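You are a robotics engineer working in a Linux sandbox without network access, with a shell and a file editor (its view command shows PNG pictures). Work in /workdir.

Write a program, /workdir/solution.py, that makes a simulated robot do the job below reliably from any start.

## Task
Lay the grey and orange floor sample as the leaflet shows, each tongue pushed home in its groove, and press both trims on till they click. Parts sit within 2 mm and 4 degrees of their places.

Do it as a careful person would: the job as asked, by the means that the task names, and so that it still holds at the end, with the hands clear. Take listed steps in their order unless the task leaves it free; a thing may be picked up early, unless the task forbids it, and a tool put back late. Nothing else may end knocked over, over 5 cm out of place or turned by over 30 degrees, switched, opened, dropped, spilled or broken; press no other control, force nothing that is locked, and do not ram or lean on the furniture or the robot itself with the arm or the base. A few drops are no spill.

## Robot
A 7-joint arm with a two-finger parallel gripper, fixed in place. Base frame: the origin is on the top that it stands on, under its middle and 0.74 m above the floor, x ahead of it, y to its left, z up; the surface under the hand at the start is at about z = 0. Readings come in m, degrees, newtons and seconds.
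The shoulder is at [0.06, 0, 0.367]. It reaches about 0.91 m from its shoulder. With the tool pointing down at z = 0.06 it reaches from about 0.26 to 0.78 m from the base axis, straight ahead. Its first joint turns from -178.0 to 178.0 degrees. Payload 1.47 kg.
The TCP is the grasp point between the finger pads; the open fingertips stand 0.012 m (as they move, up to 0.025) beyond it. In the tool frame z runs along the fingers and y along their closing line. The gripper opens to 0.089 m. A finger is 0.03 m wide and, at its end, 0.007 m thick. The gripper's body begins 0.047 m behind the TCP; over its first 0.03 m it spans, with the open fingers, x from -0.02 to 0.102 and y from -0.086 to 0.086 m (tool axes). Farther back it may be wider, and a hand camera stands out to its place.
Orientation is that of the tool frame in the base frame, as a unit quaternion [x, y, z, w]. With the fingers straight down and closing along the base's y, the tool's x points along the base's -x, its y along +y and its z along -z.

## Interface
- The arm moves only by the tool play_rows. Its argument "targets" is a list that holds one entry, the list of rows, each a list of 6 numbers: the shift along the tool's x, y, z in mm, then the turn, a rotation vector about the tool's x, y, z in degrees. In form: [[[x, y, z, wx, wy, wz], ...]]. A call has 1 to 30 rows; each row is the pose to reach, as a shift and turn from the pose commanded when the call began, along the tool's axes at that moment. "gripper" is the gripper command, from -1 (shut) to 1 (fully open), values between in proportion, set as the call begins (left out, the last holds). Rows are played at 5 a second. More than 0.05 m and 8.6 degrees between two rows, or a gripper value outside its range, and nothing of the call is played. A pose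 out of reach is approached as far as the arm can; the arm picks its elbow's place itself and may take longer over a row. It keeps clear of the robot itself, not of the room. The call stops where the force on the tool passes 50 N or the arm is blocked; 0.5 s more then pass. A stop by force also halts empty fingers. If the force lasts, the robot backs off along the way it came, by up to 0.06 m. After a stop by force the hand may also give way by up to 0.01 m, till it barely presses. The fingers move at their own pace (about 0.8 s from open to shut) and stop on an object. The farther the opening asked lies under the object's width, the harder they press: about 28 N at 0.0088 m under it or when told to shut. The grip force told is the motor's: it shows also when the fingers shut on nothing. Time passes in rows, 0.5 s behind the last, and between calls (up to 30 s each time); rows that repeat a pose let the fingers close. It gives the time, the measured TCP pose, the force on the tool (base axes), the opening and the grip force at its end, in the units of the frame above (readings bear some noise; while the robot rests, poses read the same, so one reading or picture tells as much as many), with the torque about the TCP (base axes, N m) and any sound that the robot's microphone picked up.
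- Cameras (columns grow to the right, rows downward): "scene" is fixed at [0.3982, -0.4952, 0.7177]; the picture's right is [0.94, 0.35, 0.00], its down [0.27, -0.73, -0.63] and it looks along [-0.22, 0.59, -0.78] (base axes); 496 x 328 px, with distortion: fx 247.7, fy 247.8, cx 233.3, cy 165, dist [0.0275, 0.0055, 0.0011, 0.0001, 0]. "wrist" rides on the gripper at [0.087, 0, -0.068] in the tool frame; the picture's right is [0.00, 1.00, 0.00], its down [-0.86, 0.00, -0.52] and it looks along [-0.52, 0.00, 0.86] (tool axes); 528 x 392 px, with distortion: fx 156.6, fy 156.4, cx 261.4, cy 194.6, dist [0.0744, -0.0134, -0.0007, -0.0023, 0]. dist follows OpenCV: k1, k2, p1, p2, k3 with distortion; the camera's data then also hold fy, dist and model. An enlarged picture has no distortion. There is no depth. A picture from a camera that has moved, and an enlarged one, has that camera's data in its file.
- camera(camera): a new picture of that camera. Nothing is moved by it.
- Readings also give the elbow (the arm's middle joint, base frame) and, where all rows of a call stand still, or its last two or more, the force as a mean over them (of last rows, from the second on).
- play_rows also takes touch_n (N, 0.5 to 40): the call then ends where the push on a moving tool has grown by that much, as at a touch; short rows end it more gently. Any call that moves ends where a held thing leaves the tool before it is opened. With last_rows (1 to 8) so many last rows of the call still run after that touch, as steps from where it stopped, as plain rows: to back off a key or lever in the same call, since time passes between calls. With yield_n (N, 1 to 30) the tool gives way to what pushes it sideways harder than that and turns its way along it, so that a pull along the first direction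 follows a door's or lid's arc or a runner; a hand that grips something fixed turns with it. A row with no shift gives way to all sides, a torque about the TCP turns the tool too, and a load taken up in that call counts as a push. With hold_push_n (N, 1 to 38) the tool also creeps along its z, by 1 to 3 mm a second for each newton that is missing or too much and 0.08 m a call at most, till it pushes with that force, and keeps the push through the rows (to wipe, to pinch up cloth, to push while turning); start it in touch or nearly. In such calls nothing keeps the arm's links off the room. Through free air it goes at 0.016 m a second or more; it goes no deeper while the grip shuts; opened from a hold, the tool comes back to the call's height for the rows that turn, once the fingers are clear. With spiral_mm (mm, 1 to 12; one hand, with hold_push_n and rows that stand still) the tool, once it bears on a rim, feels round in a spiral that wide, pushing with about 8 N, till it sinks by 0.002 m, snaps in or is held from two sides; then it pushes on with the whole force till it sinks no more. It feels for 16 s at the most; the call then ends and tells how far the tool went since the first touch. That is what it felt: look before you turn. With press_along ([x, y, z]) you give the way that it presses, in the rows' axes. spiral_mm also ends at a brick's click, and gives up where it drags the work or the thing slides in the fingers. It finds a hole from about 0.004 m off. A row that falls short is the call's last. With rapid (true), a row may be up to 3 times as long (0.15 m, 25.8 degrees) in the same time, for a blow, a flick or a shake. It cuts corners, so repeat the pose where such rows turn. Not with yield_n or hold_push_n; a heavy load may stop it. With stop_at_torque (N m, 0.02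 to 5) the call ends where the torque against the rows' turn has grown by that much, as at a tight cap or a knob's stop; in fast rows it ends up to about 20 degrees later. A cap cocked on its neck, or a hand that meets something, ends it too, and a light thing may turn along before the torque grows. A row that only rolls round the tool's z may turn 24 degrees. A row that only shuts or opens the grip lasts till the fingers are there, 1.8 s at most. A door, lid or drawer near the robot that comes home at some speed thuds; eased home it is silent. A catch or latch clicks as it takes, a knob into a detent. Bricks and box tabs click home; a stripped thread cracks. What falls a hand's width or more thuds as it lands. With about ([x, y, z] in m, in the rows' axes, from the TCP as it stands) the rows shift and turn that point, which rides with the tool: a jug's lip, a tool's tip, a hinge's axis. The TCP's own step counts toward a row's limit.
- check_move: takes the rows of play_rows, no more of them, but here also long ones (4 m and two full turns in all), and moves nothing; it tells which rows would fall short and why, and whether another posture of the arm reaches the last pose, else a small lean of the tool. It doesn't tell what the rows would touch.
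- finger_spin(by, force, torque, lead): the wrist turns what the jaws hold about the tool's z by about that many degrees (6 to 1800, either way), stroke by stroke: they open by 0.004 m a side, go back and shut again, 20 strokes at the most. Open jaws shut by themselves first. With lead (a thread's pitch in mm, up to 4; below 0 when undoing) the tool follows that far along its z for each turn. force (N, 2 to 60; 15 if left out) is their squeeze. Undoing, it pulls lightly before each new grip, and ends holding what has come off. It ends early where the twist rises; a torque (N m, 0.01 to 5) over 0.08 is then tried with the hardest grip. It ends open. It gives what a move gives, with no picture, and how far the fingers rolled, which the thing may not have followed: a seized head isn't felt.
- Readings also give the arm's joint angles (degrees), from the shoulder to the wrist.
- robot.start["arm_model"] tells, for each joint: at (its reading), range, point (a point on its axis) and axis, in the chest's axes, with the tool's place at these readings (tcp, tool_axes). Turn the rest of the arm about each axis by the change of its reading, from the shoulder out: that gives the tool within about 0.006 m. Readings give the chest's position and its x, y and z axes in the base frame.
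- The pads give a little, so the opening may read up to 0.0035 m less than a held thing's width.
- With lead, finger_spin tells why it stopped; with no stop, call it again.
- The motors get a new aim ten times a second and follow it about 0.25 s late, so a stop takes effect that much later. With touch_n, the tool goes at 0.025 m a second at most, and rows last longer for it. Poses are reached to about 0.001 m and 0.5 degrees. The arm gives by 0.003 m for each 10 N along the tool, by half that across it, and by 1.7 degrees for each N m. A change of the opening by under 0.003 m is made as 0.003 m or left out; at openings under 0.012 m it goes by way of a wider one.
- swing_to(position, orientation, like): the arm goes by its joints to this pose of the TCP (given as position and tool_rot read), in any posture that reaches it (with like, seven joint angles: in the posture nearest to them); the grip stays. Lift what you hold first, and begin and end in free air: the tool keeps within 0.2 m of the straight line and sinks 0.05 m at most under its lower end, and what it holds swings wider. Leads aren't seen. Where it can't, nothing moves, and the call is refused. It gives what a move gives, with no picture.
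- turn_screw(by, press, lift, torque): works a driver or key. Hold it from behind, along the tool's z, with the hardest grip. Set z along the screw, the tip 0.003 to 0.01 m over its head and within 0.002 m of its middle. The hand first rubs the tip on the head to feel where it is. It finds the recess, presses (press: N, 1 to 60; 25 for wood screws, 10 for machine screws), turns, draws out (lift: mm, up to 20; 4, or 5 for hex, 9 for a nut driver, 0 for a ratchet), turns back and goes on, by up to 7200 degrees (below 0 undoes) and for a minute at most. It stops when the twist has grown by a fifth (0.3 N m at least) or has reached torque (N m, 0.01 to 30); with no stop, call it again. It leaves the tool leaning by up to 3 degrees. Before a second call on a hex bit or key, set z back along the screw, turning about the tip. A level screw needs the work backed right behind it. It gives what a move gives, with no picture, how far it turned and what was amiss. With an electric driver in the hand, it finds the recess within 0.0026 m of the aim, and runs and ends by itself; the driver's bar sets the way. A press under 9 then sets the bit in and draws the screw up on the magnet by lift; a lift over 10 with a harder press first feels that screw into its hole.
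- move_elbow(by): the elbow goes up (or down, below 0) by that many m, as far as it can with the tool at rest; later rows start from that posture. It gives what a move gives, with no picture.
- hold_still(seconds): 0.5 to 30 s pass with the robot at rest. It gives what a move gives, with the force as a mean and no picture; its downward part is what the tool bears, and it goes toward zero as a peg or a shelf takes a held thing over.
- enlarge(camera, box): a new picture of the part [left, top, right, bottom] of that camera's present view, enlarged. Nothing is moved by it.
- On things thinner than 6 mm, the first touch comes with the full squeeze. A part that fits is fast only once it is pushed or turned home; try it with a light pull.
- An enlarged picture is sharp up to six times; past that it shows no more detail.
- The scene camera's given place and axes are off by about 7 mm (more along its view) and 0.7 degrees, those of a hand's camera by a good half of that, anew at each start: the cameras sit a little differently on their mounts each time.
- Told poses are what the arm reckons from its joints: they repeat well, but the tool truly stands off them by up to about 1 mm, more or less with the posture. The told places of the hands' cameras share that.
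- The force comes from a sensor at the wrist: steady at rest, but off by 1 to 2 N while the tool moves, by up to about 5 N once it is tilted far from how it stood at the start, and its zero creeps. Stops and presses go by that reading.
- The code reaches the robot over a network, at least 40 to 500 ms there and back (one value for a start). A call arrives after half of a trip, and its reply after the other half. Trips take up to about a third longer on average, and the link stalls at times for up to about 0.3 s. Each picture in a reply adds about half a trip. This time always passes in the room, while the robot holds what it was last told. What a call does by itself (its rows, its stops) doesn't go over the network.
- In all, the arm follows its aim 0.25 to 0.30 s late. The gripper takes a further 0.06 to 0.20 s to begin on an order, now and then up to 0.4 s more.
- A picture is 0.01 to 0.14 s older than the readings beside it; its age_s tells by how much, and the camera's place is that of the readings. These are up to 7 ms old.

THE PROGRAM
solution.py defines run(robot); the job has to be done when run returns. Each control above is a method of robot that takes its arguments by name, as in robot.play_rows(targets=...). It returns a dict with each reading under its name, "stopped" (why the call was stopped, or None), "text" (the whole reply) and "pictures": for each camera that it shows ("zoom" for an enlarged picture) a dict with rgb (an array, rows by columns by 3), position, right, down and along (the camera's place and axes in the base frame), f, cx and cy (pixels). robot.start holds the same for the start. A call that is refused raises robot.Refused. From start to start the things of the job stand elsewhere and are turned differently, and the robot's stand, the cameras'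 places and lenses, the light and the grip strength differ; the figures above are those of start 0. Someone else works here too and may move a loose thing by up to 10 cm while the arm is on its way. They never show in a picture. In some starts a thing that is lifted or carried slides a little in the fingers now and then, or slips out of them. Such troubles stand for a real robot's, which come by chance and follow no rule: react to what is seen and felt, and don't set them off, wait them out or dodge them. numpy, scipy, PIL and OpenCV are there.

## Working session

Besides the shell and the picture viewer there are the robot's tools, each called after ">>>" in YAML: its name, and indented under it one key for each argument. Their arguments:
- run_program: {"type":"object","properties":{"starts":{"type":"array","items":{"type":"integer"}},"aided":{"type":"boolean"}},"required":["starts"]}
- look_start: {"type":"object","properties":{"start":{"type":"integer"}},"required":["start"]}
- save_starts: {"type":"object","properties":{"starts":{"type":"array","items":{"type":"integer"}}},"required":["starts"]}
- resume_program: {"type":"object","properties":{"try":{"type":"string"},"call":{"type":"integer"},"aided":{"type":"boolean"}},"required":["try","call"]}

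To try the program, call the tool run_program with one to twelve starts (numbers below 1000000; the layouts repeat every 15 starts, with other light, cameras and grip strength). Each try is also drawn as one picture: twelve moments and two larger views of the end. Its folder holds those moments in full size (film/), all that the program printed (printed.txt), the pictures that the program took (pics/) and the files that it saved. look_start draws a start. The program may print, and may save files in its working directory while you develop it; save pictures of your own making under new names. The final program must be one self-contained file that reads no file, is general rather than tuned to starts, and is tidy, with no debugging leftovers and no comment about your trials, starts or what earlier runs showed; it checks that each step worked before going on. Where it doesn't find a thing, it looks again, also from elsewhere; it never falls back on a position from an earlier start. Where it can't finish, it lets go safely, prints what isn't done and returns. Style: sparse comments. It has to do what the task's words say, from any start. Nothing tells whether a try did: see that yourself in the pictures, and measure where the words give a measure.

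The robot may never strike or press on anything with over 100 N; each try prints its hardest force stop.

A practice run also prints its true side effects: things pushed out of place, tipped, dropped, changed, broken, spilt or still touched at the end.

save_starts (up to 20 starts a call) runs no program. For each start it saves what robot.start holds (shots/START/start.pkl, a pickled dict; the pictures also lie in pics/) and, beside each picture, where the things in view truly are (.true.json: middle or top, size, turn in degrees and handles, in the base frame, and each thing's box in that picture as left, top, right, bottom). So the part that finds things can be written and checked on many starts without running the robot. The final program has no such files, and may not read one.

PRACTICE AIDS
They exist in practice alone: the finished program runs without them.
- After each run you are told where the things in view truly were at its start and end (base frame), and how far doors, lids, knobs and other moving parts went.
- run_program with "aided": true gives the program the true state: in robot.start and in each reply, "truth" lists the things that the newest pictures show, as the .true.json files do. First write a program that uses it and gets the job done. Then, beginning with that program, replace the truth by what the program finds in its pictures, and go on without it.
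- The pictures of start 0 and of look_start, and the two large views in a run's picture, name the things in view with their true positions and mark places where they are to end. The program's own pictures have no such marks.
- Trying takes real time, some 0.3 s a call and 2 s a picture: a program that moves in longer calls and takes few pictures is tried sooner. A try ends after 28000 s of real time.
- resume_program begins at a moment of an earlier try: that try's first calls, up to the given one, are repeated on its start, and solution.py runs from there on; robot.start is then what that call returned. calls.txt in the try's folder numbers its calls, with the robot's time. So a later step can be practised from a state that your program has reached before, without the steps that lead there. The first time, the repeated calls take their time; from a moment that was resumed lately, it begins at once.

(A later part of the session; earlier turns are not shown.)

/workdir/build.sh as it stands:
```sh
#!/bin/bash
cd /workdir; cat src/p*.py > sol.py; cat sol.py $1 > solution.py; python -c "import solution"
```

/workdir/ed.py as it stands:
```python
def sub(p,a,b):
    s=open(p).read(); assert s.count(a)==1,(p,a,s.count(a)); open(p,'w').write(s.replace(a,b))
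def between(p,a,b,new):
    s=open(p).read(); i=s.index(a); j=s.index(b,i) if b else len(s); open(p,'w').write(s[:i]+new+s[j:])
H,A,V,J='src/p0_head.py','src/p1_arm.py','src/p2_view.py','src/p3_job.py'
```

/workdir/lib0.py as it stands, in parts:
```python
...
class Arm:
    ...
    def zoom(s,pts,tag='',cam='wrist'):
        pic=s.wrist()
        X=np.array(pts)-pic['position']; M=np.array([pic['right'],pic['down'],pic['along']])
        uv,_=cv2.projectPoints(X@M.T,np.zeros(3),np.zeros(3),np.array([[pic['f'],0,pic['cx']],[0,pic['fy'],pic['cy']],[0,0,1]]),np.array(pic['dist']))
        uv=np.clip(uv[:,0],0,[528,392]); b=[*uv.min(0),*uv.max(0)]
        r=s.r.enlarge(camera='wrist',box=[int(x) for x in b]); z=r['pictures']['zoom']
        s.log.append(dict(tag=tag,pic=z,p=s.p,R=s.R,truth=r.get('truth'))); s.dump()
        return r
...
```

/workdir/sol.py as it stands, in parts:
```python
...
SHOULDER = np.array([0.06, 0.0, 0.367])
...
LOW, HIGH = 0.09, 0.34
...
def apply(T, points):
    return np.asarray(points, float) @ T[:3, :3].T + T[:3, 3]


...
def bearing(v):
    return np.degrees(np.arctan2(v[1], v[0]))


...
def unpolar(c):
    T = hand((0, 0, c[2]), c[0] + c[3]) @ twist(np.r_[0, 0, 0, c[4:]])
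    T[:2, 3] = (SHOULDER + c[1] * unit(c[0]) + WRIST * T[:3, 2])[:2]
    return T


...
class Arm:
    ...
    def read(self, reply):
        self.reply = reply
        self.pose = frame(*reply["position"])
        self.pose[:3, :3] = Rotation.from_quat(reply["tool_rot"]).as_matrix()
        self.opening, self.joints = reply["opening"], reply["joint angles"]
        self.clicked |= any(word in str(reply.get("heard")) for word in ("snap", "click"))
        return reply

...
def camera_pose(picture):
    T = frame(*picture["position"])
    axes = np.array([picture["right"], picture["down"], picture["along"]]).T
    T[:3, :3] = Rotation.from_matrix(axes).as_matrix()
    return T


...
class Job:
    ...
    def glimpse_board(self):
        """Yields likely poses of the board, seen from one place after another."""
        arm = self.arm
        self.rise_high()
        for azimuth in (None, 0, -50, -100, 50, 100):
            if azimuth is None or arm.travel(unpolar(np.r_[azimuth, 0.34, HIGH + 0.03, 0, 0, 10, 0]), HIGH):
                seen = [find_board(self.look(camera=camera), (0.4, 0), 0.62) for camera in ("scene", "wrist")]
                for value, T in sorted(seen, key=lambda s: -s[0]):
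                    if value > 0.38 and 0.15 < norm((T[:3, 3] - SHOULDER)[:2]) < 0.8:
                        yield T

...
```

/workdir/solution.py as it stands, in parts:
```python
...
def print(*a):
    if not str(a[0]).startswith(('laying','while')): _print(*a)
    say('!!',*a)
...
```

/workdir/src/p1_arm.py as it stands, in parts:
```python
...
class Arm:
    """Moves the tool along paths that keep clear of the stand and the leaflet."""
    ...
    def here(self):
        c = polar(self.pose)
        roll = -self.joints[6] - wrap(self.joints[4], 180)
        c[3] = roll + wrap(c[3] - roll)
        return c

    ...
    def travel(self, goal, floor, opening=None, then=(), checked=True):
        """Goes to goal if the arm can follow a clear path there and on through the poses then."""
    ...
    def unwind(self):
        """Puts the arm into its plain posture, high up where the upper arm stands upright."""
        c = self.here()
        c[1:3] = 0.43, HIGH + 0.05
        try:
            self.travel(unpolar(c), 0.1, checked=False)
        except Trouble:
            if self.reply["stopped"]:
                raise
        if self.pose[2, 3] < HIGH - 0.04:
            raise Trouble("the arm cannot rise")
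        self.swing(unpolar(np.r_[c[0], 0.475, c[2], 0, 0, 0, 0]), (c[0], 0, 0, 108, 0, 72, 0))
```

```bash
cd /workdir && python - <<'E'
from ed import *
sub(A,'''        """Puts the arm into its plain posture, high up where the upper arm stands upright."""
        c = self.here()
        c[1:3] = 0.43, HIGH + 0.05
''','''        """Puts the arm into its plain posture, high over the work where the upper arm stands upright."""
        c = self.here()
        c[1:3] = 0.43, HIGH + 0.05
        if self.leaflet is not None:
            work = bearing(apply(self.leaflet, (0, -0.2, 0)) - SHOULDER)
            c[0] = np.clip(c[0], work - 50, work + 50)
''')
sub(J,'''        for azimuth in (None, 0, -50, -100, 50, 100):
            if azimuth is None or arm.travel(unpolar(np.r_[azimuth, 0.34, HIGH + 0.03, 0, 0, 10, 0]), HIGH):
''','''        spots = [np.r_[share * arm.here()[0], 0.34, HIGH + 0.03, roll, 0, 10, 0]
                 for share, roll in ((1, 0), (0.5, 60), (0.5, -60), (0, 0))]
        for spot in [None, *spots]:
            if spot is None or arm.travel(unpolar(spot), HIGH):
''')
E
./build.sh dev.py; grep -B3 -A7 "board.*False" runs/042_start125/log.txt | cut -c1-150; echo; grep -v "nofollow\|push\|  board" runs/042_start127/log.txt | grep -B3 -A6 "STOP" | cut -c1-140; grep -v nofollow runs/042_start136/log.txt | grep -B2 -A1 unwind | cut -c1-150
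```

```text
5 examine #49 orange (array([  27.14, -336.44,   18.  ]), 115, 0.0)
  pick #51 [-95.4    0.34   0.07  30.31  -0.06  -0.1    0.  ] op 57.6 shift [-0.42 -0.18 -0.46 -0.13] [-78.  15. -14. 154.  17.  12. -42.] 
  held #52 [-0.31 -0.14  0.24 -0.08  0.69  0.08] op 57.6
  board #53 False [ 0. -0.  0.  0.] 0.23
  board #54 True [ 0.02 -0.06  0.02 -0.  ] 0.53
  held #55 [-0.63 -0.22  0.21 -0.03 -0.18 -0.05] op 57.6
  lower 20.5 True [-0.1 -0.2  0.2] [ 0.4  46.47  0.57]
    push 1.7 3.7
    push 0.8 2.1
    push 1.6 0.8
  board #56 True [ 0.05 -0.05  0.25 -0.01] 0.56

  inspect #19 [ 0.12 -0.53  0.    0.05]
1 examine #20 orange (array([ 149.53, -187.13,   18.  ]), 180, 0.0)
  pick #22 [-68.79   0.25   0.07 -21.29  -0.01 -10.06   0.  ] op 57.7 shift [ 0.61 -0.08 -0.37  0.13] [-78.   1.  13. 172.  14.  17.  11.] 
    STOP stopped in row 4: the held thing left the tool; the commanded pose is now the measured one [ 0.2 -0.3  0.3] z 74 ['play', 'follow',
!! laying the orange block: stopped in row 4: the held thing left the tool; the commanded pose is now the measured one
    STOP stopped in row 1: the held thing left the tool; the commanded pose is now the measured one [ 0.  -0.1  0.4] z 76 ['play', 'recover'
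  scan #23 ['o0.73', 'o0.72', 'o0.55', 'o0.33', 'o0.74']
1 examine #24 orange (array([ 188.53, -216.58,   18.  ]), -88, 0.0)
  pick #26 [-58.66   0.25   0.07  61.18   0.35  -0.45  -0.  ] op 57.7 shift [ 0.26 -0.48 -0.34 -0.01] [-82.   5.  17. 171. -21.   5. -47.] 
  held #27 [-0.15 -0.57 -0.16  0.13 -0.16 -0.25] op 57.7
  lower 19.5 True [ 0.1 -0.2  1. ] [  0.37 123.66  -0.31]
  inspect #30 [ 0.02 -0.46  0.   -0.28]
--
5 examine #53 orange (array([  15.95, -346.38,   18.  ]), 130, 0.0)
    feel pick 4.1 z 30.8 [0.6 0.4 2.7] 
  pick #55 [-97.43   0.35   0.08  47.27  -0.06   0.41  -0.  ] op 53.8 shift [-0.36  0.62 -0.72 -0.06] [-78.  14. -16. 152.  17.  14. -60.] 
    STOP stopped in row 12: the held thing left the tool; the commanded pose is now the measured one [-0.1  0.3  0. ] z 78 ['play', 'follow'
!! laying the orange block: stopped in row 12: the held thing left the tool; the commanded pose is now the measured one
  scan #56 ['o0.76', 'o0.66', 'o0.41', 'o0.27', 's0.79', 'l0.78', 'g0.56', 'g0.53']
5 examine #57 orange (array([ 148.38, -372.99,   18.  ]), 90, 0.0)
  pick #59 [-77.06   0.39   0.07  76.71   0.23   0.11   0.  ] op 57.7 shift [-0.5   0.12 -0.65  0.01] [-58.  20. -16. 145.  19.  17. -91.] 
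  held #60 [-0.77 -0.29  1.34 -0.09  0.08  0.01] op 57.7
  lower 20.0 True [-0.2  0.1  0.9] [  0.45 -54.76   0.16]
  scan #12 ['o0.74', 'o0.72', 'o0.71', 'o0.70', 'o0.70']
0 examine #13 orange (array([186.67,   0.03,  18.  ]), 0, 0.0)
    unwind [-14.  -1.  -8. 107.  -0.  74.   0.]
  pick #15 [  0.17   0.23   0.08  -0.4   -0.05 -24.96   0.01] op 57.6 shift [-0.34 -0.04 -0.31  0.05] [ -2.  -2.   3. 175.   1.  32.   0.] 
--
    push 1.4 3.4
    push 1.2 2.1
    unwind [ 28.  -1.  27. 107.   0.  74.  -0.]
  board #51 True [-0.29 -0.21 -0.17 -0.07] 0.58
--
    push 2.2 2.5
    push 1.4 2.8
    unwind [ 39.  -0.  17. 107.   0.  74.  -0.]
  board #79 True [ 0.13 -0.44 -0.16  0.03] 0.59
```

```bash
cd /workdir && ./build.sh && cmp sol.py solution.py && wc -l solution.py && awk 'length>120{print FILENAME": "FNR}' solution.py; python -m pyflakes solution.py 2>&1 | head; python - <<'E'
import ast,re,collections
s=open('solution.py').read(); t=ast.parse(s)
words=collections.Counter(re.findall(r'[A-Za-z_]\w*',s))
for n in ast.walk(t):
    if isinstance(n,(ast.FunctionDef,ast.ClassDef)) and words[n.name]<2: print('unused def',n.name)
    if isinstance(n,ast.FunctionDef):
        stores={x.id for x in ast.walk(n) if isinstance(x,ast.Name) and isinstance(x.ctx,ast.Store)}|{a.arg for a in n.args.args}
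        loads={x.id for x in ast.walk(n) if isinstance(x,ast.Name) and isinstance(x.ctx,ast.Load)}
        for v in stores-loads-{'_','self'}: print('unused local',n.name,v)
for n in t.body:
    if isinstance(n,ast.Assign):
        for x in ast.walk(n.targets[0]):
            if isinstance(x,ast.Name) and words[x.id]<2: print('unused const',x.id)
E
grep -n "#" solution.py | grep -v "# ----"; grep -n "open(\|truth\|pickle\|import" solution.py; cp solution.py best_sol_043.py; cat meas.py | head -30; head -3 end033.txt
```

```text
1404 solution.py
python3.13: No module named pyflakes
1291:        # Its top faces the way it has rolled.
6:from itertools import combinations, product
8:import cv2
9:import numpy as np
10:from numpy.linalg import inv, norm
11:from scipy.spatial.transform import Rotation
import sys, numpy as np
from sol import steps
K={'O':'orange','G':'grey','L':'long','S':'short'}
OFF=np.array([-1.5,1.5])*float(sys.argv[2]); allr=[]
for line in open(sys.argv[1]):
    if not line.strip(): continue
    name,b,*ps=[p.split() for p in line.split(';')]
    bx,by,ba=map(float,b); parts=[(K[p[0]],*map(float,p[1:])) for p in ps]
    best=None
    for a in np.arange(ba-.5,ba+.51,.1):
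        c,s=np.cos(np.radians(a)),np.sin(np.radians(a)); R=np.array([[c,-s],[s,c]]); res=[];turns=[];used=set()
        for kind,P in steps():
            block=kind in('orange','grey')
            w=np.array([bx,by])+R@(1000*P[:2,3]+OFF*block)
            i=min((i for i,p in enumerate(parts) if p[0]==kind),key=lambda i:np.hypot(*(w-parts[i][1:3])))
            used.add(i); res.append(R.T@(parts[i][1:3]-w))
            per=360 if block else 180
            turns.append(abs((parts[i][3]-a+per/2)%per-per/2))
        e=np.linalg.norm(res,axis=1)
        r=((e**2).sum(),e.max(),max(turns),len(used),res)
        best=r if best is None or r[0]<best[0] else best
    allr.append(best[4])
    print(name[0],'worst offset %.1f mm, worst turn %.1f deg, parts %d'%best[1:4])
print('mean residual per part (board axes, mm)'); print(np.round(np.mean(allr,axis=0),1).T)
81;372 -345 -175;O 394 -414 -175;O 448 -410 -175;G 444 -356 -175;G 385 -306 -175;O 390 -360 -175;O 336 -365 -175;G 340 -419 -175;G 439 -302 -175;O 331 -311 -175;L 380 -265 -175;S 295 -378 -175
82;382 -248 4;O 361 -178 4;O 307 -182 4;G 310 -236 4;G 367 -286 4;O 364 -232 4;O 418 -229 4;G 415 -175 4;G 314 -290 4;O 421 -283 4;L 372 -328 -176;S 459 -216 -176
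83;339 -245 168;O 394 -330 168;O 341 -318 168;G 405 -277 168;G 364 -212 168;O 352 -265 168;O 299 -254 168;G 288 -307 168;G 417 -224 168;O 311 -201 168;L 371 -171 168;S 257 -255 168
```

>>> run_program:
  starts: [210,211,212,213,214,215,216,217,218,219,220,221]

```text
start 210: the program ran to its end; ended at 1110 s after 917 calls; force stops 0; side effects: none; picture: runs/043_start210/film.png
truly, at the start (base frame, m): sample board middle [0.398, 0.088, 0.017], turned 48.0 degrees; orange floor block middle [0.241, -0.097, 0.011], turned -135.0 degrees; orange floor block middle [0.168, -0.165, 0.011], turned -45.0 degrees; grey floor block middle [0.651, 0.314, 0.011], turned -135.0 degrees; grey floor block middle [0.58, 0.243, 0.011], turned -135.0 degrees; orange floor block middle [0.304, -0.165, 0.011], turned 135.0 degrees; orange floor block middle [0.299, -0.33, 0.011], turned 23.0 degrees; grey floor block middle [0.714, 0.25, 0.011], turned -45.0 degrees; grey floor block middle [0.646, 0.177, 0.011], turned -135.0 degrees; orange floor block middle [0.37, -0.231, 0.011], turned 135.0 degrees; long edge trim middle [0.728, 0.163, 0.011], turned -135.0 degrees; short edge trim middle [0.765, 0.126, 0.011], turned -45.0 degrees; floor sample leaflet middle [0.669, -0.183, 0.133], turned -135.0 degrees; block tray middle [0.269, -0.198, 0.006], turned -135.0 degrees
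truly, at the end (base frame, m): sample board middle [0.398, 0.088, 0.017], turned 48.0 degrees; orange floor block middle [0.334, 0.123, 0.027], turned 48.0 degrees; orange floor block middle [0.298, 0.083, 0.027], turned 48.0 degrees; grey floor block middle [0.338, 0.047, 0.027], turned 48.0 degrees; grey floor block middle [0.414, 0.051, 0.027], turned 48.0 degrees; orange floor block middle [0.374, 0.087, 0.027], turned 48.0 degrees; orange floor block middle [0.45, 0.091, 0.027], turned 48.0 degrees; grey floor block middle [0.37, 0.163, 0.027], turned 48.0 degrees; grey floor block middle [0.379, 0.011, 0.027], turned 48.0 degrees; orange floor block middle [0.41, 0.127, 0.027], turned 48.0 degrees; long edge trim middle [0.447, 0.025, 0.027], turned -132.0 degrees; short edge trim middle [0.431, 0.165, 0.027], turned -132.0 degrees; block tray middle [0.269, -0.198, 0.006], turned -135.0 degrees; trim tray middle [0.679, 0.212, 0.006], turned -135.0 degrees; floor sample leaflet middle [0.669, -0.183, 0.133], turned -135.0 degrees
The floor sample is laid and both trims have clicked on.

start 211: the program ran to its end; ended at 1303 s after 864 calls; force stops 0; side effects: none; picture: runs/043_start211/film.png
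truly, at the start (base frame, m): sample board middle [0.276, 0.337, 0.017], turned -80.0 degrees; orange floor block middle [0.189, 0.102, 0.011], turned -90.0 degrees; orange floor block middle [0.185, 0.002, 0.011], turned 0.0 degrees; grey floor block middle [0.189, 0.682, 0.011], turned -90.0 degrees; grey floor block middle [0.189, 0.582, 0.011], turned -90.0 degrees; orange floor block middle [0.282, 0.098, 0.011], turned 180.0 degrees; orange floor block middle [0.35, 0.004, 0.011], turned -149.0 degrees; grey floor block middle [0.286, 0.708, 0.011], turned -32.0 degrees; grey floor block middle [0.282, 0.582, 0.011], turned -90.0 degrees; orange floor block middle [0.375, 0.098, 0.011], turned 180.0 degrees; long edge trim middle [0.35, 0.63, 0.011], turned -90.0 degrees; short edge trim middle [0.402, 0.63, 0.011], turned 0.0 degrees; trim tray middle [0.28, 0.63, 0.006], turned -90.0 degrees
truly, at the end (base frame, m): sample board middle [0.276, 0.337, 0.017], turned -80.0 degrees; orange floor block middle [0.343, 0.366, 0.027], turned -80.0 degrees; orange floor block middle [0.334, 0.419, 0.027], turned -80.0 degrees; grey floor block middle [0.281, 0.41, 0.027], turned -80.0 degrees; grey floor block middle [0.236, 0.348, 0.027], turned -80.0 degrees; orange floor block middle [0.29, 0.357, 0.027], turned -80.0 degrees; orange floor block middle [0.299, 0.304, 0.027], turned -81.0 degrees; grey floor block middle [0.352, 0.312, 0.027], turned -80.0 degrees; grey floor block middle [0.227, 0.401, 0.027], turned -80.0 degrees; orange floor block middle [0.245, 0.295, 0.027], turned -81.0 degrees; long edge trim middle [0.196, 0.339, 0.027], turned -80.0 degrees; short edge trim middle [0.315, 0.264, 0.027], turned -80.0 degrees; floor sample leaflet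 middle [0.555, 0.356, 0.133], turned -91.0 degrees; block tray middle [0.28, 0.05, 0.006], turned -90.0 degrees; trim tray middle [0.28, 0.63, 0.006], turned -90.0 degrees
The floor sample is laid and both trims have clicked on.

start 212: the program ran to its end; ended at 1088 s after 921 calls; force stops 0; side effects: none; picture: runs/043_start212/film.png
truly, at the start (base frame, m): sample board middle [0.508, 0.01, 0.017], turned -133.0 degrees; orange floor block middle [0.276, -0.062, 0.011], turned -135.0 degrees; orange floor block middle [0.242, -0.189, 0.011], turned 94.0 degrees; grey floor block middle [0.686, 0.349, 0.011], turned -135.0 degrees; grey floor block middle [0.616, 0.278, 0.011], turned -135.0 degrees; orange floor block middle [0.339, -0.13, 0.011], turned 135.0 degrees; orange floor block middle [0.294, -0.264, 0.011], turned -28.0 degrees; grey floor block middle [0.774, 0.306, 0.011], turned -67.0 degrees; grey floor block middle [0.681, 0.212, 0.011], turned -135.0 degrees; orange floor block middle [0.405, -0.196, 0.011], turned 135.0 degrees; long edge trim middle [0.764, 0.198, 0.011], turned -135.0 degrees; short edge trim middle [0.8, 0.161, 0.011], turned -45.0 degrees; floor sample leaflet middle [0.688, -0.156, 0.133], turned -135.0 degrees; trim tray middle [0.714, 0.247, 0.006], turned -135.0 degrees; block tray middle [0.304, -0.163, 0.006], turned -135.0 degrees
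truly, at the end (base frame, m): sample board middle [0.508, 0.01, 0.017], turned -133.0 degrees; orange floor block middle [0.609, 0.013, 0.027], turned -133.0 degrees; orange floor block middle [0.572, -0.026, 0.027], turned -133.0 degrees; grey floor block middle [0.569, 0.05, 0.027], turned -133.0 degrees; grey floor block middle [0.493, 0.048, 0.027], turned -133.0 degrees; orange floor block middle [0.532, 0.011, 0.027], turned -133.0 degrees; orange floor block middle [0.495, -0.028, 0.027], turned -133.0 degrees; grey floor block middle [0.535, -0.065, 0.027], turned -133.0 degrees; grey floor block middle [0.53, 0.088, 0.027], turned -133.0 degrees; orange floor block middle [0.456, 0.009, 0.027], turned -133.0 degrees; long edge trim middle [0.461, 0.075, 0.027], turned -133.0 degrees; short edge trim middle [0.474, -0.066, 0.027], turned -133.0 degrees; floor sample leaflet middle [0.688, -0.156, 0.133], turned -135.0 degrees; block tray middle [0.304, -0.163, 0.006], turned -135.0 degrees; trim tray middle [0.714, 0.247, 0.006], turned -135.0 degrees
laying the grey block: the part is no longer where it was
The floor sample is laid and both trims have clicked on.

start 213: the program ran to its end; ended at 1142 s after 926 calls; force stops 0; side effects: none; picture: runs/043_start213/film.png
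truly, at the start (base frame, m): sample board middle [0.549, 0.031, 0.017], turned 40.0 degrees; orange floor block middle [0.714, 0.203, 0.011], turned 45.0 degrees; orange floor block middle [0.787, 0.271, 0.011], turned 135.0 degrees; grey floor block middle [0.313, -0.225, 0.011], turned 46.0 degrees; grey floor block middle [0.383, -0.153, 0.011], turned 46.0 degrees; orange floor block middle [0.651, 0.271, 0.011], turned -45.0 degrees; orange floor block middle [0.648, 0.397, 0.011], turned 175.0 degrees; grey floor block middle [0.249, -0.163, 0.011], turned 136.0 degrees; grey floor block middle [0.317, -0.089, 0.011], turned 46.0 degrees; orange floor block middle [0.585, 0.337, 0.011], turned -45.0 degrees; long edge trim middle [0.234, -0.076, 0.011], turned 46.0 degrees; short edge trim middle [0.197, -0.039, 0.011], turned 136.0 degrees; trim tray middle [0.284, -0.124, 0.006], turned 46.0 degrees
truly, at the end (base frame, m): sample board middle [0.549, 0.03, 0.017], turned 40.0 degrees; orange floor block middle [0.525, 0.033, 0.027], turned 40.0 degrees; orange floor block middle [0.449, 0.04, 0.027], turned 40.0 degrees; grey floor block middle [0.518, -0.043, 0.027], turned 40.0 degrees; grey floor block middle [0.559, -0.009, 0.027], turned 40.0 degrees; orange floor block middle [0.566, 0.067, 0.027], turned 40.0 degrees; orange floor block middle [0.49, 0.074, 0.027], turned 40.0 degrees; grey floor block middle [0.532, 0.109, 0.027], turned 40.0 degrees; grey floor block middle [0.483, -0.002, 0.027], turned 40.0 degrees; orange floor block middle [0.601, 0.026, 0.027], turned 40.0 degrees; long edge trim middle [0.587, -0.04, 0.027], turned 40.0 degrees; short edge trim middle [0.592, 0.101, 0.027], turned 40.0 degrees; trim tray middle [0.284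, -0.124, 0.006], turned 46.0 degrees; floor sample leaflet middle [0.29, 0.29, 0.133], turned 45.0 degrees; block tray middle [0.686, 0.304, 0.006], turned 45.0 degrees
laying the grey block: the part is no longer where it was
The floor sample is laid and both trims have clicked on.

start 214: the program ran to its end; ended at 1105 s after 898 calls; force stops 0; side effects: none; picture: runs/043_start214/film.png
truly, at the start (base frame, m): sample board middle [0.388, -0.278, 0.017], turned -105.0 degrees; orange floor block middle [0.152, -0.239, 0.011], turned 180.0 degrees; orange floor block middle [0.02, -0.436, 0.011], turned 171.0 degrees; grey floor block middle [0.735, -0.23, 0.011], turned 180.0 degrees; grey floor block middle [0.635, -0.23, 0.011], turned 180.0 degrees; orange floor block middle [0.148, -0.332, 0.011], turned 90.0 degrees; orange floor block middle [0.052, -0.332, 0.011], turned 180.0 degrees; grey floor block middle [0.718, -0.311, 0.011], turned 175.0 degrees; grey floor block middle [0.634, -0.323, 0.011], turned 180.0 degrees; orange floor block middle [0.148, -0.425, 0.011], turned 90.0 degrees; long edge trim middle [0.682, -0.391, 0.011], turned 180.0 degrees; short edge trim middle [0.682, -0.443, 0.011], turned -90.0 degrees
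truly, at the end (base frame, m): sample board middle [0.388, -0.278, 0.017], turned -105.0 degrees; orange floor block middle [0.475, -0.228, 0.027], turned -105.0 degrees; orange floor block middle [0.342, -0.304, 0.027], turned -105.0 degrees; grey floor block middle [0.423, -0.214, 0.027], turned -105.0 degrees; grey floor block middle [0.356, -0.252, 0.027], turned -105.0 degrees; orange floor block middle [0.409, -0.266, 0.027], turned -105.0 degrees; orange floor block middle [0.461, -0.28, 0.027], turned -105.0 degrees; grey floor block middle [0.446, -0.332, 0.027], turned -105.0 degrees; grey floor block middle [0.37, -0.2, 0.027], turned -105.0 degrees; orange floor block middle [0.394, -0.318, 0.027], turned -105.0 degrees; long edge trim middle [0.315, -0.243, 0.027], turned 75.0 degrees; short edge trim middle [0.393, -0.361, 0.027], turned -105.0 degrees; floor sample leaflet middle [0.367, -0.603, 0.133], turned -180.0 degrees; trim tray middle [0.683, -0.321, 0.006], turned 180.0 degrees; block tray middle [0.1, -0.33, 0.006], turned 180.0 degrees
The floor sample is laid and both trims have clicked on.

start 215: the program ran to its end; ended at 1014 s after 888 calls; force stops 0; side effects: none; picture: runs/043_start215/film.png
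truly, at the start (base frame, m): sample board middle [0.387, -0.3, 0.017], turned 179.0 degrees; orange floor block middle [0.152, -0.189, 0.011], turned 180.0 degrees; orange floor block middle [0.042, -0.253, 0.011], turned 7.0 degrees; grey floor block middle [0.732, -0.189, 0.011], turned 180.0 degrees; grey floor block middle [0.632, -0.189, 0.011], turned 180.0 degrees; orange floor block middle [0.148, -0.282, 0.011], turned 90.0 degrees; orange floor block middle [0.027, -0.338, 0.011], turned 115.0 degrees; grey floor block middle [0.749, -0.28, 0.011], turned -144.0 degrees; grey floor block middle [0.632, -0.282, 0.011], turned 180.0 degrees; orange floor block middle [0.148, -0.375, 0.011], turned 90.0 degrees; long edge trim middle [0.68, -0.35, 0.011], turned -180.0 degrees; short edge trim middle [0.68, -0.402, 0.011], turned -90.0 degrees; teal t-shirt middle [-0.039, -0.569, 0.035], its own corners (two of the hem, then the upper outer ends) [[-0.099, -0.593, 0.001], [-0.048, -0.546, 0.001], [0.067, -0.58, 0.001], [-0.014, -0.608, 0.001]], the middle of its top edge [-0.023, -0.59, 0.077], 17% lying open; block tray middle [0.1, -0.28, 0.006], turned 180.0 degrees; floor sample leaflet middle [0.374, -0.55, 0.133], turned 180.0 degrees
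truly, at the end (base frame, m): sample board middle [0.387, -0.3, 0.017], turned 179.0 degrees; orange floor block middle [0.457, -0.372, 0.027], turned 179.0 degrees; orange floor block middle [0.403, -0.372, 0.027], turned 179.0 degrees; grey floor block middle [0.458, -0.318, 0.027], turned 179.0 degrees; grey floor block middle [0.404, -0.263, 0.027], turned 179.0 degrees; orange floor block middle [0.404, -0.318, 0.027], turned 179.0 degrees; orange floor block middle [0.35, -0.317, 0.027], turned 179.0 degrees; grey floor block middle [0.349, -0.371, 0.027], turned 179.0 degrees; grey floor block middle [0.458, -0.264, 0.027], turned 179.0 degrees; orange floor block middle [0.35, -0.263, 0.027], turned 179.0 degrees; long edge trim middle [0.403, -0.222, 0.027], turned 179.0 degrees; short edge trim middle [0.308, -0.327, 0.027], turned 179.0 degrees; floor sample leaflet middle [0.374, -0.55, 0.133], turned 180.0 degrees; block tray middle [0.1, -0.28, 0.006], turned 180.0 degrees; trim tray middle [0.68, -0.28, 0.006], turned -180.0 degrees
laying the grey block: the part is no longer where it was
The floor sample is laid and both trims have clicked on.

start 216: the program ran to its end; ended at 942 s after 856 calls; force stops 0; side effects: none; picture: runs/043_start216/film.png
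truly, at the start (base frame, m): sample board middle [0.371, -0.345, 0.017], turned -175.0 degrees; orange floor block middle [0.152, -0.239, 0.011], turned 180.0 degrees; orange floor block middle [0.052, -0.235, 0.011], turned -90.0 degrees; grey floor block middle [0.732, -0.239, 0.011], turned 180.0 degrees; grey floor block middle [0.632, -0.239, 0.011], turned 180.0 degrees; orange floor block middle [0.148, -0.332, 0.011], turned 90.0 degrees; orange floor block middle [0.067, -0.364, 0.011], turned 102.0 degrees; grey floor block middle [0.714, -0.322, 0.011], turned -54.0 degrees; grey floor block middle [0.632, -0.332, 0.011], turned 180.0 degrees; orange floor block middle [0.148, -0.425, 0.011], turned 90.0 degrees; long edge trim middle [0.68, -0.4, 0.011], turned 180.0 degrees; short edge trim middle [0.68, -0.452, 0.011], turned -90.0 degrees; block tray middle [0.1, -0.33, 0.006], turned 180.0 degrees; floor sample leaflet middle [0.39, -0.6, 0.133], turned 180.0 degrees; teal t-shirt middle [-0.039, -0.619, 0.035], its own corners (two of the hem, then the upper outer ends) [[-0.099, -0.643, 0.001], [-0.048, -0.596, 0.001], [0.067, -0.63, 0.001], [-0.015, -0.658, 0.001]], the middle of its top edge [-0.023, -0.64, 0.077], 17% lying open
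truly, at the end (base frame, m): sample board middle [0.371, -0.345, 0.017], turned -175.0 degrees; orange floor block middle [0.394, -0.414, 0.027], turned -175.0 degrees; orange floor block middle [0.448, -0.41, 0.027], turned -175.0 degrees; grey floor block middle [0.444, -0.356, 0.027], turned -175.0 degrees; grey floor block middle [0.385, -0.307, 0.027], turned -175.0 degrees; orange floor block middle [0.39, -0.36, 0.027], turned -175.0 degrees; orange floor block middle [0.336, -0.365, 0.027], turned -175.0 degrees; grey floor block middle [0.341, -0.419, 0.027], turned -175.0 degrees; grey floor block middle [0.439, -0.302, 0.027], turned -175.0 degrees; orange floor block middle [0.331, -0.311, 0.027], turned -175.0 degrees; long edge trim middle [0.38, -0.265, 0.027], turned -175.0 degrees; short edge trim middle [0.295, -0.378, 0.027], turned -175.0 degrees; floor sample leaflet middle [0.39, -0.6, 0.133], turned 180.0 degrees; block tray middle [0.1, -0.33, 0.006], turned 180.0 degrees; trim tray middle [0.68, -0.33, 0.006], turned 180.0 degrees
The floor sample is laid and both trims have clicked on.

start 217: the program ran to its end; ended at 1264 s after 1039 calls; force stops 0; side effects: none; picture: runs/043_start217/film.png
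truly, at the start (base frame, m): sample board middle [0.382, -0.248, 0.017], turned 4.0 degrees; orange floor block middle [0.152, -0.189, 0.011], turned 180.0 degrees; orange floor block middle [0.052, -0.185, 0.011], turned -90.0 degrees; grey floor block middle [0.732, -0.189, 0.011], turned 180.0 degrees; grey floor block middle [0.632, -0.189, 0.011], turned 180.0 degrees; orange floor block middle [0.148, -0.282, 0.011], turned 90.0 degrees; orange floor block middle [0.016, -0.35, 0.011], turned 130.0 degrees; grey floor block middle [0.732, -0.278, 0.011], turned -90.0 degrees; grey floor block middle [0.632, -0.282, 0.011], turned 180.0 degrees; orange floor block middle [0.148, -0.375, 0.011], turned 90.0 degrees; long edge trim middle [0.68, -0.35, 0.011], turned -180.0 degrees; short edge trim middle [0.68, -0.402, 0.011], turned -90.0 degrees; teal t-shirt middle [-0.039, -0.569, 0.035], its own corners (two of the hem, then the upper outer ends) [[-0.099, -0.593, 0.001], [-0.048, -0.546, 0.001], [0.067, -0.58, 0.001], [-0.014, -0.608, 0.001]], the middle of its top edge [-0.023, -0.59, 0.077], 17% lying open; block tray middle [0.1, -0.28, 0.006], turned 180.0 degrees; floor sample leaflet middle [0.367, -0.555, 0.133], turned -180.0 degrees
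truly, at the end (base frame, m): sample board middle [0.382, -0.248, 0.017], turned 4.0 degrees; orange floor block middle [0.422, -0.283, 0.027], turned 4.0 degrees; orange floor block middle [0.307, -0.182, 0.027], turned 4.0 degrees; grey floor block middle [0.31, -0.236, 0.027], turned 4.0 degrees; grey floor block middle [0.368, -0.286, 0.027], turned 4.0 degrees; orange floor block middle [0.361, -0.178, 0.027], turned 4.0 degrees; orange floor block middle [0.364, -0.232, 0.027], turned 4.0 degrees; grey floor block middle [0.415, -0.175, 0.027], turned 4.0 degrees; grey floor block middle [0.314, -0.29, 0.027], turned 4.0 degrees; orange floor block middle [0.418, -0.229, 0.027], turned 4.0 degrees; long edge trim middle [0.372, -0.328, 0.027], turned -176.0 degrees; short edge trim middle [0.459, -0.216, 0.027], turned -176.0 degrees; floor sample leaflet middle [0.367, -0.555, 0.133], turned -180.0 degrees; block tray middle [0.1, -0.28, 0.006], turned 180.0 degrees; trim tray middle [0.68, -0.28, 0.006], turned -180.0 degrees
laying the orange block: the part is no longer where it was
laying the orange block: the arm fell short of its goal
The floor sample is laid and both trims have clicked on.

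start 218: the program ran to its end; ended at 1055 s after 833 calls; force stops 0; side effects: none; picture: runs/043_start218/film.png
truly, at the start (base frame, m): sample board middle [0.339, -0.245, 0.017], turned 168.0 degrees; orange floor block middle [0.102, -0.189, 0.011], turned 180.0 degrees; orange floor block middle [0.002, -0.185, 0.011], turned -90.0 degrees; grey floor block middle [0.689, -0.18, 0.011], turned 178.0 degrees; grey floor block middle [0.589, -0.177, 0.011], turned 178.0 degrees; orange floor block middle [0.098, -0.282, 0.011], turned 90.0 degrees; orange floor block middle [0.01, -0.349, 0.011], turned 167.0 degrees; grey floor block middle [0.663, -0.261, 0.011], turned -169.0 degrees; grey floor block middle [0.586, -0.27, 0.011], turned 178.0 degrees; orange floor block middle [0.098, -0.375, 0.011], turned 90.0 degrees; long edge trim middle [0.632, -0.34, 0.011], turned 178.0 degrees; short edge trim middle [0.63, -0.392, 0.011], turned -92.0 degrees; floor sample leaflet middle [0.34, -0.55, 0.133], turned -180.0 degrees; block tray middle [0.05, -0.28, 0.006], turned 180.0 degrees; teal t-shirt middle [-0.089, -0.569, 0.035], its own corners (two of the hem, then the upper outer ends) [[-0.149, -0.593, 0.001], [-0.098, -0.546, 0.001], [0.017, -0.58, 0.001], [-0.064, -0.608, 0.001]], the middle of its top edge [-0.073, -0.59, 0.077], 17% lying open
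truly, at the end (base frame, m): sample board middle [0.339, -0.245, 0.017], turned 168.0 degrees; orange floor block middle [0.394, -0.33, 0.027], turned 168.0 degrees; orange floor block middle [0.341, -0.318, 0.027], turned 168.0 degrees; grey floor block middle [0.405, -0.277, 0.027], turned 168.0 degrees; grey floor block middle [0.364, -0.213, 0.027], turned 168.0 degrees; orange floor block middle [0.352, -0.265, 0.027], turned 168.0 degrees; orange floor block middle [0.299, -0.254, 0.027], turned 168.0 degrees; grey floor block middle [0.288, -0.307, 0.027], turned 168.0 degrees; grey floor block middle [0.417, -0.224, 0.027], turned 168.0 degrees; orange floor block middle [0.311, -0.201, 0.027], turned 168.0 degrees; long edge trim middle [0.371, -0.171, 0.027], turned 168.0 degrees; short edge trim middle [0.257, -0.255, 0.027], turned 168.0 degrees; floor sample leaflet middle [0.34, -0.55, 0.133], turned -180.0 degrees; block tray middle [0.05, -0.28, 0.006], turned 180.0 degrees; trim tray middle [0.634, -0.27, 0.006], turned 178.0 degrees
The floor sample is laid and both trims have clicked on.

start 219: the program ran to its end; ended at 1193 s after 882 calls; force stops 0; side effects: none; picture: runs/043_start219/film.png
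truly, at the start (base frame, m): sample board middle [0.391, -0.338, 0.017], turned -82.0 degrees; orange floor block middle [0.152, -0.239, 0.011], turned 180.0 degrees; orange floor block middle [0.052, -0.235, 0.011], turned -90.0 degrees; grey floor block middle [0.732, -0.239, 0.011], turned 180.0 degrees; grey floor block middle [0.632, -0.239, 0.011], turned 180.0 degrees; orange floor block middle [0.148, -0.332, 0.011], turned 90.0 degrees; orange floor block middle [0.016, -0.343, 0.011], turned -20.0 degrees; grey floor block middle [0.773, -0.318, 0.011], turned 0.0 degrees; grey floor block middle [0.632, -0.332, 0.011], turned 180.0 degrees; orange floor block middle [0.148, -0.425, 0.011], turned 90.0 degrees; long edge trim middle [0.68, -0.4, 0.011], turned 180.0 degrees; short edge trim middle [0.68, -0.452, 0.011], turned -90.0 degrees
truly, at the end (base frame, m): sample board middle [0.391, -0.339, 0.017], turned -82.0 degrees; orange floor block middle [0.459, -0.312, 0.027], turned -82.0 degrees; orange floor block middle [0.452, -0.258, 0.027], turned -82.0 degrees; grey floor block middle [0.398, -0.266, 0.027], turned -82.0 degrees; grey floor block middle [0.352, -0.327, 0.027], turned -82.0 degrees; orange floor block middle [0.406, -0.319, 0.027], turned -82.0 degrees; orange floor block middle [0.413, -0.373, 0.027], turned -82.0 degrees; grey floor block middle [0.467, -0.366, 0.027], turned -82.0 degrees; grey floor block middle [0.345, -0.273, 0.027], turned -82.0 degrees; orange floor block middle [0.36, -0.38, 0.027], turned -82.0 degrees; long edge trim middle [0.311, -0.334, 0.027], turned 98.0 degrees; short edge trim middle [0.429, -0.413, 0.027], turned -82.0 degrees; floor sample leaflet middle [0.39, -0.6, 0.133], turned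 180.0 degrees; trim tray middle [0.68, -0.33, 0.006], turned 180.0 degrees; block tray middle [0.1, -0.33, 0.006], turned 180.0 degrees
laying the grey block: the part is no longer where it was
The floor sample is laid and both trims have clicked on.

start 220: the program ran to its end; ended at 975 s after 828 calls; force stops 0; side effects: none; picture: runs/043_start220/film.png
truly, at the start (base frame, m): sample board middle [0.308, -0.178, 0.017], turned -53.0 degrees; orange floor block middle [0.064, -0.274, 0.011], turned -135.0 degrees; orange floor block middle [-0.009, -0.342, 0.011], turned -45.0 degrees; grey floor block middle [0.474, 0.137, 0.011], turned -135.0 degrees; grey floor block middle [0.403, 0.066, 0.011], turned -135.0 degrees; orange floor block middle [0.127, -0.342, 0.011], turned 135.0 degrees; orange floor block middle [0.057, -0.454, 0.011], turned -177.0 degrees; grey floor block middle [0.537, 0.073, 0.011], turned -45.0 degrees; grey floor block middle [0.469, 0.0, 0.011], turned -135.0 degrees; orange floor block middle [0.193, -0.408, 0.011], turned 135.0 degrees; long edge trim middle [0.552, -0.014, 0.011], turned -135.0 degrees; short edge trim middle [0.588, -0.051, 0.011], turned -45.0 degrees; floor sample leaflet middle [0.492, -0.359, 0.133], turned -135.0 degrees; block tray middle [0.092, -0.375, 0.006], turned -135.0 degrees
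truly, at the end (base frame, m): sample board middle [0.308, -0.178, 0.017], turned -53.0 degrees; orange floor block middle [0.322, -0.078, 0.027], turned -53.0 degrees; orange floor block middle [0.312, -0.154, 0.027], turned -53.0 degrees; grey floor block middle [0.269, -0.187, 0.027], turned -53.0 degrees; grey floor block middle [0.387, -0.164, 0.027], turned -53.0 degrees; orange floor block middle [0.354, -0.121, 0.027], turned -53.0 degrees; orange floor block middle [0.302, -0.23, 0.027], turned -53.0 degrees; grey floor block middle [0.236, -0.144, 0.027], turned -53.0 degrees; grey floor block middle [0.279, -0.111, 0.027], turned -53.0 degrees; orange floor block middle [0.344, -0.197, 0.027], turned -53.0 degrees; long edge trim middle [0.237, -0.214, 0.027], turned 127.0 degrees; short edge trim middle [0.378, -0.224, 0.027], turned -53.0 degrees; floor sample leaflet middle [0.492, -0.359, 0.133], turned -135.0 degrees; trim tray middle [0.502, 0.036, 0.006], turned -135.0 degrees; block tray middle [0.092, -0.375, 0.006], turned -135.0 degrees
The floor sample is laid and both trims have clicked on.

start 221: the program ran to its end; ended at 1285 s after 908 calls; force stops 0; side effects: none; picture: runs/043_start221/film.png
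truly, at the start (base frame, m): sample board middle [0.383, -0.349, 0.017], turned -173.0 degrees; orange floor block middle [0.152, -0.239, 0.011], turned 180.0 degrees; orange floor block middle [0.061, -0.426, 0.011], turned -132.0 degrees; grey floor block middle [0.732, -0.239, 0.011], turned 180.0 degrees; grey floor block middle [0.632, -0.239, 0.011], turned 180.0 degrees; orange floor block middle [0.148, -0.332, 0.011], turned 90.0 degrees; orange floor block middle [0.052, -0.332, 0.011], turned 180.0 degrees; grey floor block middle [0.732, -0.328, 0.011], turned -90.0 degrees; grey floor block middle [0.632, -0.332, 0.011], turned 180.0 degrees; orange floor block middle [0.148, -0.425, 0.011], turned 90.0 degrees; long edge trim middle [0.68, -0.4, 0.011], turned 180.0 degrees; short edge trim middle [0.68, -0.452, 0.011], turned -90.0 degrees; block tray middle [0.1, -0.33, 0.006], turned 180.0 degrees; floor sample leaflet middle [0.356, -0.6, 0.133], turned 179.0 degrees
truly, at the end (base frame, m): sample board middle [0.383, -0.349, 0.017], turned -173.0 degrees; orange floor block middle [0.408, -0.417, 0.027], turned -173.0 degrees; orange floor block middle [0.348, -0.37, 0.027], turned -173.0 degrees; grey floor block middle [0.456, -0.357, 0.027], turned -173.0 degrees; grey floor block middle [0.396, -0.31, 0.027], turned -173.0 degrees; orange floor block middle [0.402, -0.364, 0.027], turned -173.0 degrees; orange floor block middle [0.462, -0.411, 0.027], turned -173.0 degrees; grey floor block middle [0.354, -0.424, 0.027], turned -173.0 degrees; grey floor block middle [0.449, -0.304, 0.027], turned -173.0 degrees; orange floor block middle [0.342, -0.316, 0.027], turned -173.0 degrees; long edge trim middle [0.389, -0.269, 0.027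], turned -173.0 degrees; short edge trim middle [0.308, -0.385, 0.027], turned -173.0 degrees; floor sample leaflet middle [0.356, -0.6, 0.133], turned 179.0 degrees; block tray middle [0.1, -0.33, 0.006], turned 180.0 degrees; trim tray middle [0.68, -0.33, 0.006], turned 180.0 degrees
laying the orange block: the part is no longer where it was
laying the orange block: stopped in row 4: the arm was blocked (forearm on something outside); the commanded pose is now the measured one
laying the orange block: stopped in row 6: the held thing left the tool; the commanded pose is now the measured one
The floor sample is laid and both trims have clicked on.
```

```bash
cd /workdir && cat runs/043_start221/printed.txt | cut -c1-150; ls runs/043_start221/pics | wc -l; python - <<'E'
import json,glob,numpy as np,sol as S,pickle
np.set_printoptions(precision=2,suppress=True,linewidth=200)
st=pickle.load(open('shots/11/start.pkl','rb'))
calls=[l.split() for l in open('runs/043_start221/calls.txt')]
en=[c for c in calls if c[3]=='enlarge']
fs=sorted(glob.glob('runs/043_start221/pics/*zoom.json')); print(len(en),len(fs),open(fs[3]).read()[:400])
class R: start=st
a=S.Arm(R); eye=np.linalg.inv(a.pose)@S.camera_pose(st['pictures']['wrist'])
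for i,(c,f) in enumerate(list(zip(en,fs))[:40]):
    j=json.load(open(f)); print(i,c[0],c[1],f[-13:],np.array(j['position']),round(S.bearing(j['right'])))
E
grep -n "swing\|move_elbow" runs/043_start221/calls.txt | head -12 | tr '\n' ';'
```

```text
laying the orange block: the part is no longer where it was
laying the orange block: stopped in row 4: the arm was blocked (forearm on something outside); the commanded pose is now the measured one
laying the orange block: stopped in row 6: the held thing left the tool; the commanded pose is now the measured one
The floor sample is laid and both trims have clicked on.
228
112 112 {"position": [0.2961, -0.3873, 0.4078], "right": [-0.6714, 0.7411, 0.0001], "down": [0.6353, 0.5755, 0.515], "along": [0.3817, 0.3459, -0.8571], "f": 291.3, "cx": 280.6, "cy": 336.2, "age_s": 0.093}
0 2 1.6 002_zoom.json [ 0.4  -0.64  0.56] 22
1 3 4.7 003_zoom.json [ 0.23 -0.24  0.41] 90
2 9 13.2 011_zoom.json [ 0.3  -0.39  0.41] 132
3 10 13.7 012_zoom.json [ 0.3  -0.39  0.41] 132
4 17 22.6 020_zoom.json [ 0.42 -0.39  0.41] -138
5 25 31.8 030_zoom.json [ 0.42 -0.27  0.41] -48
6 29 38.8 035_zoom.json [ 0.33 -0.26  0.19] -45
7 35 45.5 042_zoom.json [ 0.48 -0.4   0.25] -45
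8 45 57.1 054_zoom.json [ 0.31 -0.42  0.19] -150
9 50 61.9 060_zoom.json [ 0.46 -0.28  0.25] -120
10 60 74.4 072_zoom.json [ 0.44 -0.44  0.19] 135
11 66 80.8 079_zoom.json [ 0.29 -0.3   0.25] 135
12 73 89.6 088_zoom.json [ 0.02 -0.31  0.39] 75
13 79 101.2 096_zoom.json [ 0.14 -0.24  0.22] 120
14 80 101.9 097_zoom.json [ 0.14 -0.24  0.22] 120
15 89 112.4 107_zoom.json [ 0.15 -0.32  0.13] 180
16 99 125.0 119_zoom.json [ 0.19 -0.24  0.39] 90
17 135 170.8 161_zoom.json [ 0.05 -0.33  0.2 ] 150
18 136 171.5 162_zoom.json [ 0.05 -0.33  0.2 ] 150
19 146 184.2 174_zoom.json [ 0.14 -0.33  0.13] -90
20 155 200.5 184_zoom.json [ 0.54 -0.38  0.14] -83
21 156 201.0 185_zoom.json [ 0.54 -0.38  0.14] -83
22 188 253.5 221_zoom.json [ 0.43 -0.4   0.28] -135
23 189 254.1 222_zoom.json [ 0.43 -0.4   0.28] -135
24 195 261.1 229_zoom.json [ 0.15 -0.33  0.22] -165
25 196 261.8 230_zoom.json [ 0.15 -0.33  0.22] -165
26 200 266.4 234_zoom.json [ 0.15 -0.42  0.13] 180
27 216 289.9 252_zoom.json [ 0.2  -0.32  0.39] -75
28 219 296.9 255_zoom.json [ 0.2  -0.32  0.39] -75
29 226 309.1 263_zoom.json [ 0.08 -0.22  0.2 ] -90
30 227 309.9 264_zoom.json [ 0.08 -0.22  0.2 ] -90
31 237 322.1 275_zoom.json [ 0.08 -0.31  0.13] -178
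32 246 338.0 285_zoom.json [ 0.4  -0.5   0.14] -173
33 247 338.5 286_zoom.json [ 0.4  -0.5   0.14] -173
34 290 404.9 332_zoom.json [ 0.44 -0.38  0.29] -120
35 291 405.5 333_zoom.json [ 0.44 -0.38  0.29] -120
36 299 414.7 341_zoom.json [ 0.7  -0.35  0.39] -105
37 305 426.1 348_zoom.json [ 0.73 -0.33  0.2 ] -105
38 306 426.9 349_zoom.json [ 0.73 -0.33  0.2 ] -105
39 314 435.7 357_zoom.json [ 0.79 -0.33  0.16] -90
56:56 70.0 s move_elbow;59:59 74.1 s swing_to;72:72 89.2 s swing_to;117:117 145.9 s move_elbow;120:120 150.4 s move_elbow;123:123 154.5 s move_elbow;126:126 158.4 s move_elbow;128:128 161.4 s move_elbow;130:130 165.1 s move_elbow;214:214 287.9 s move_elbow;225:225 308.8 s swing_to;296:296 412.0 s move_elbow;
```

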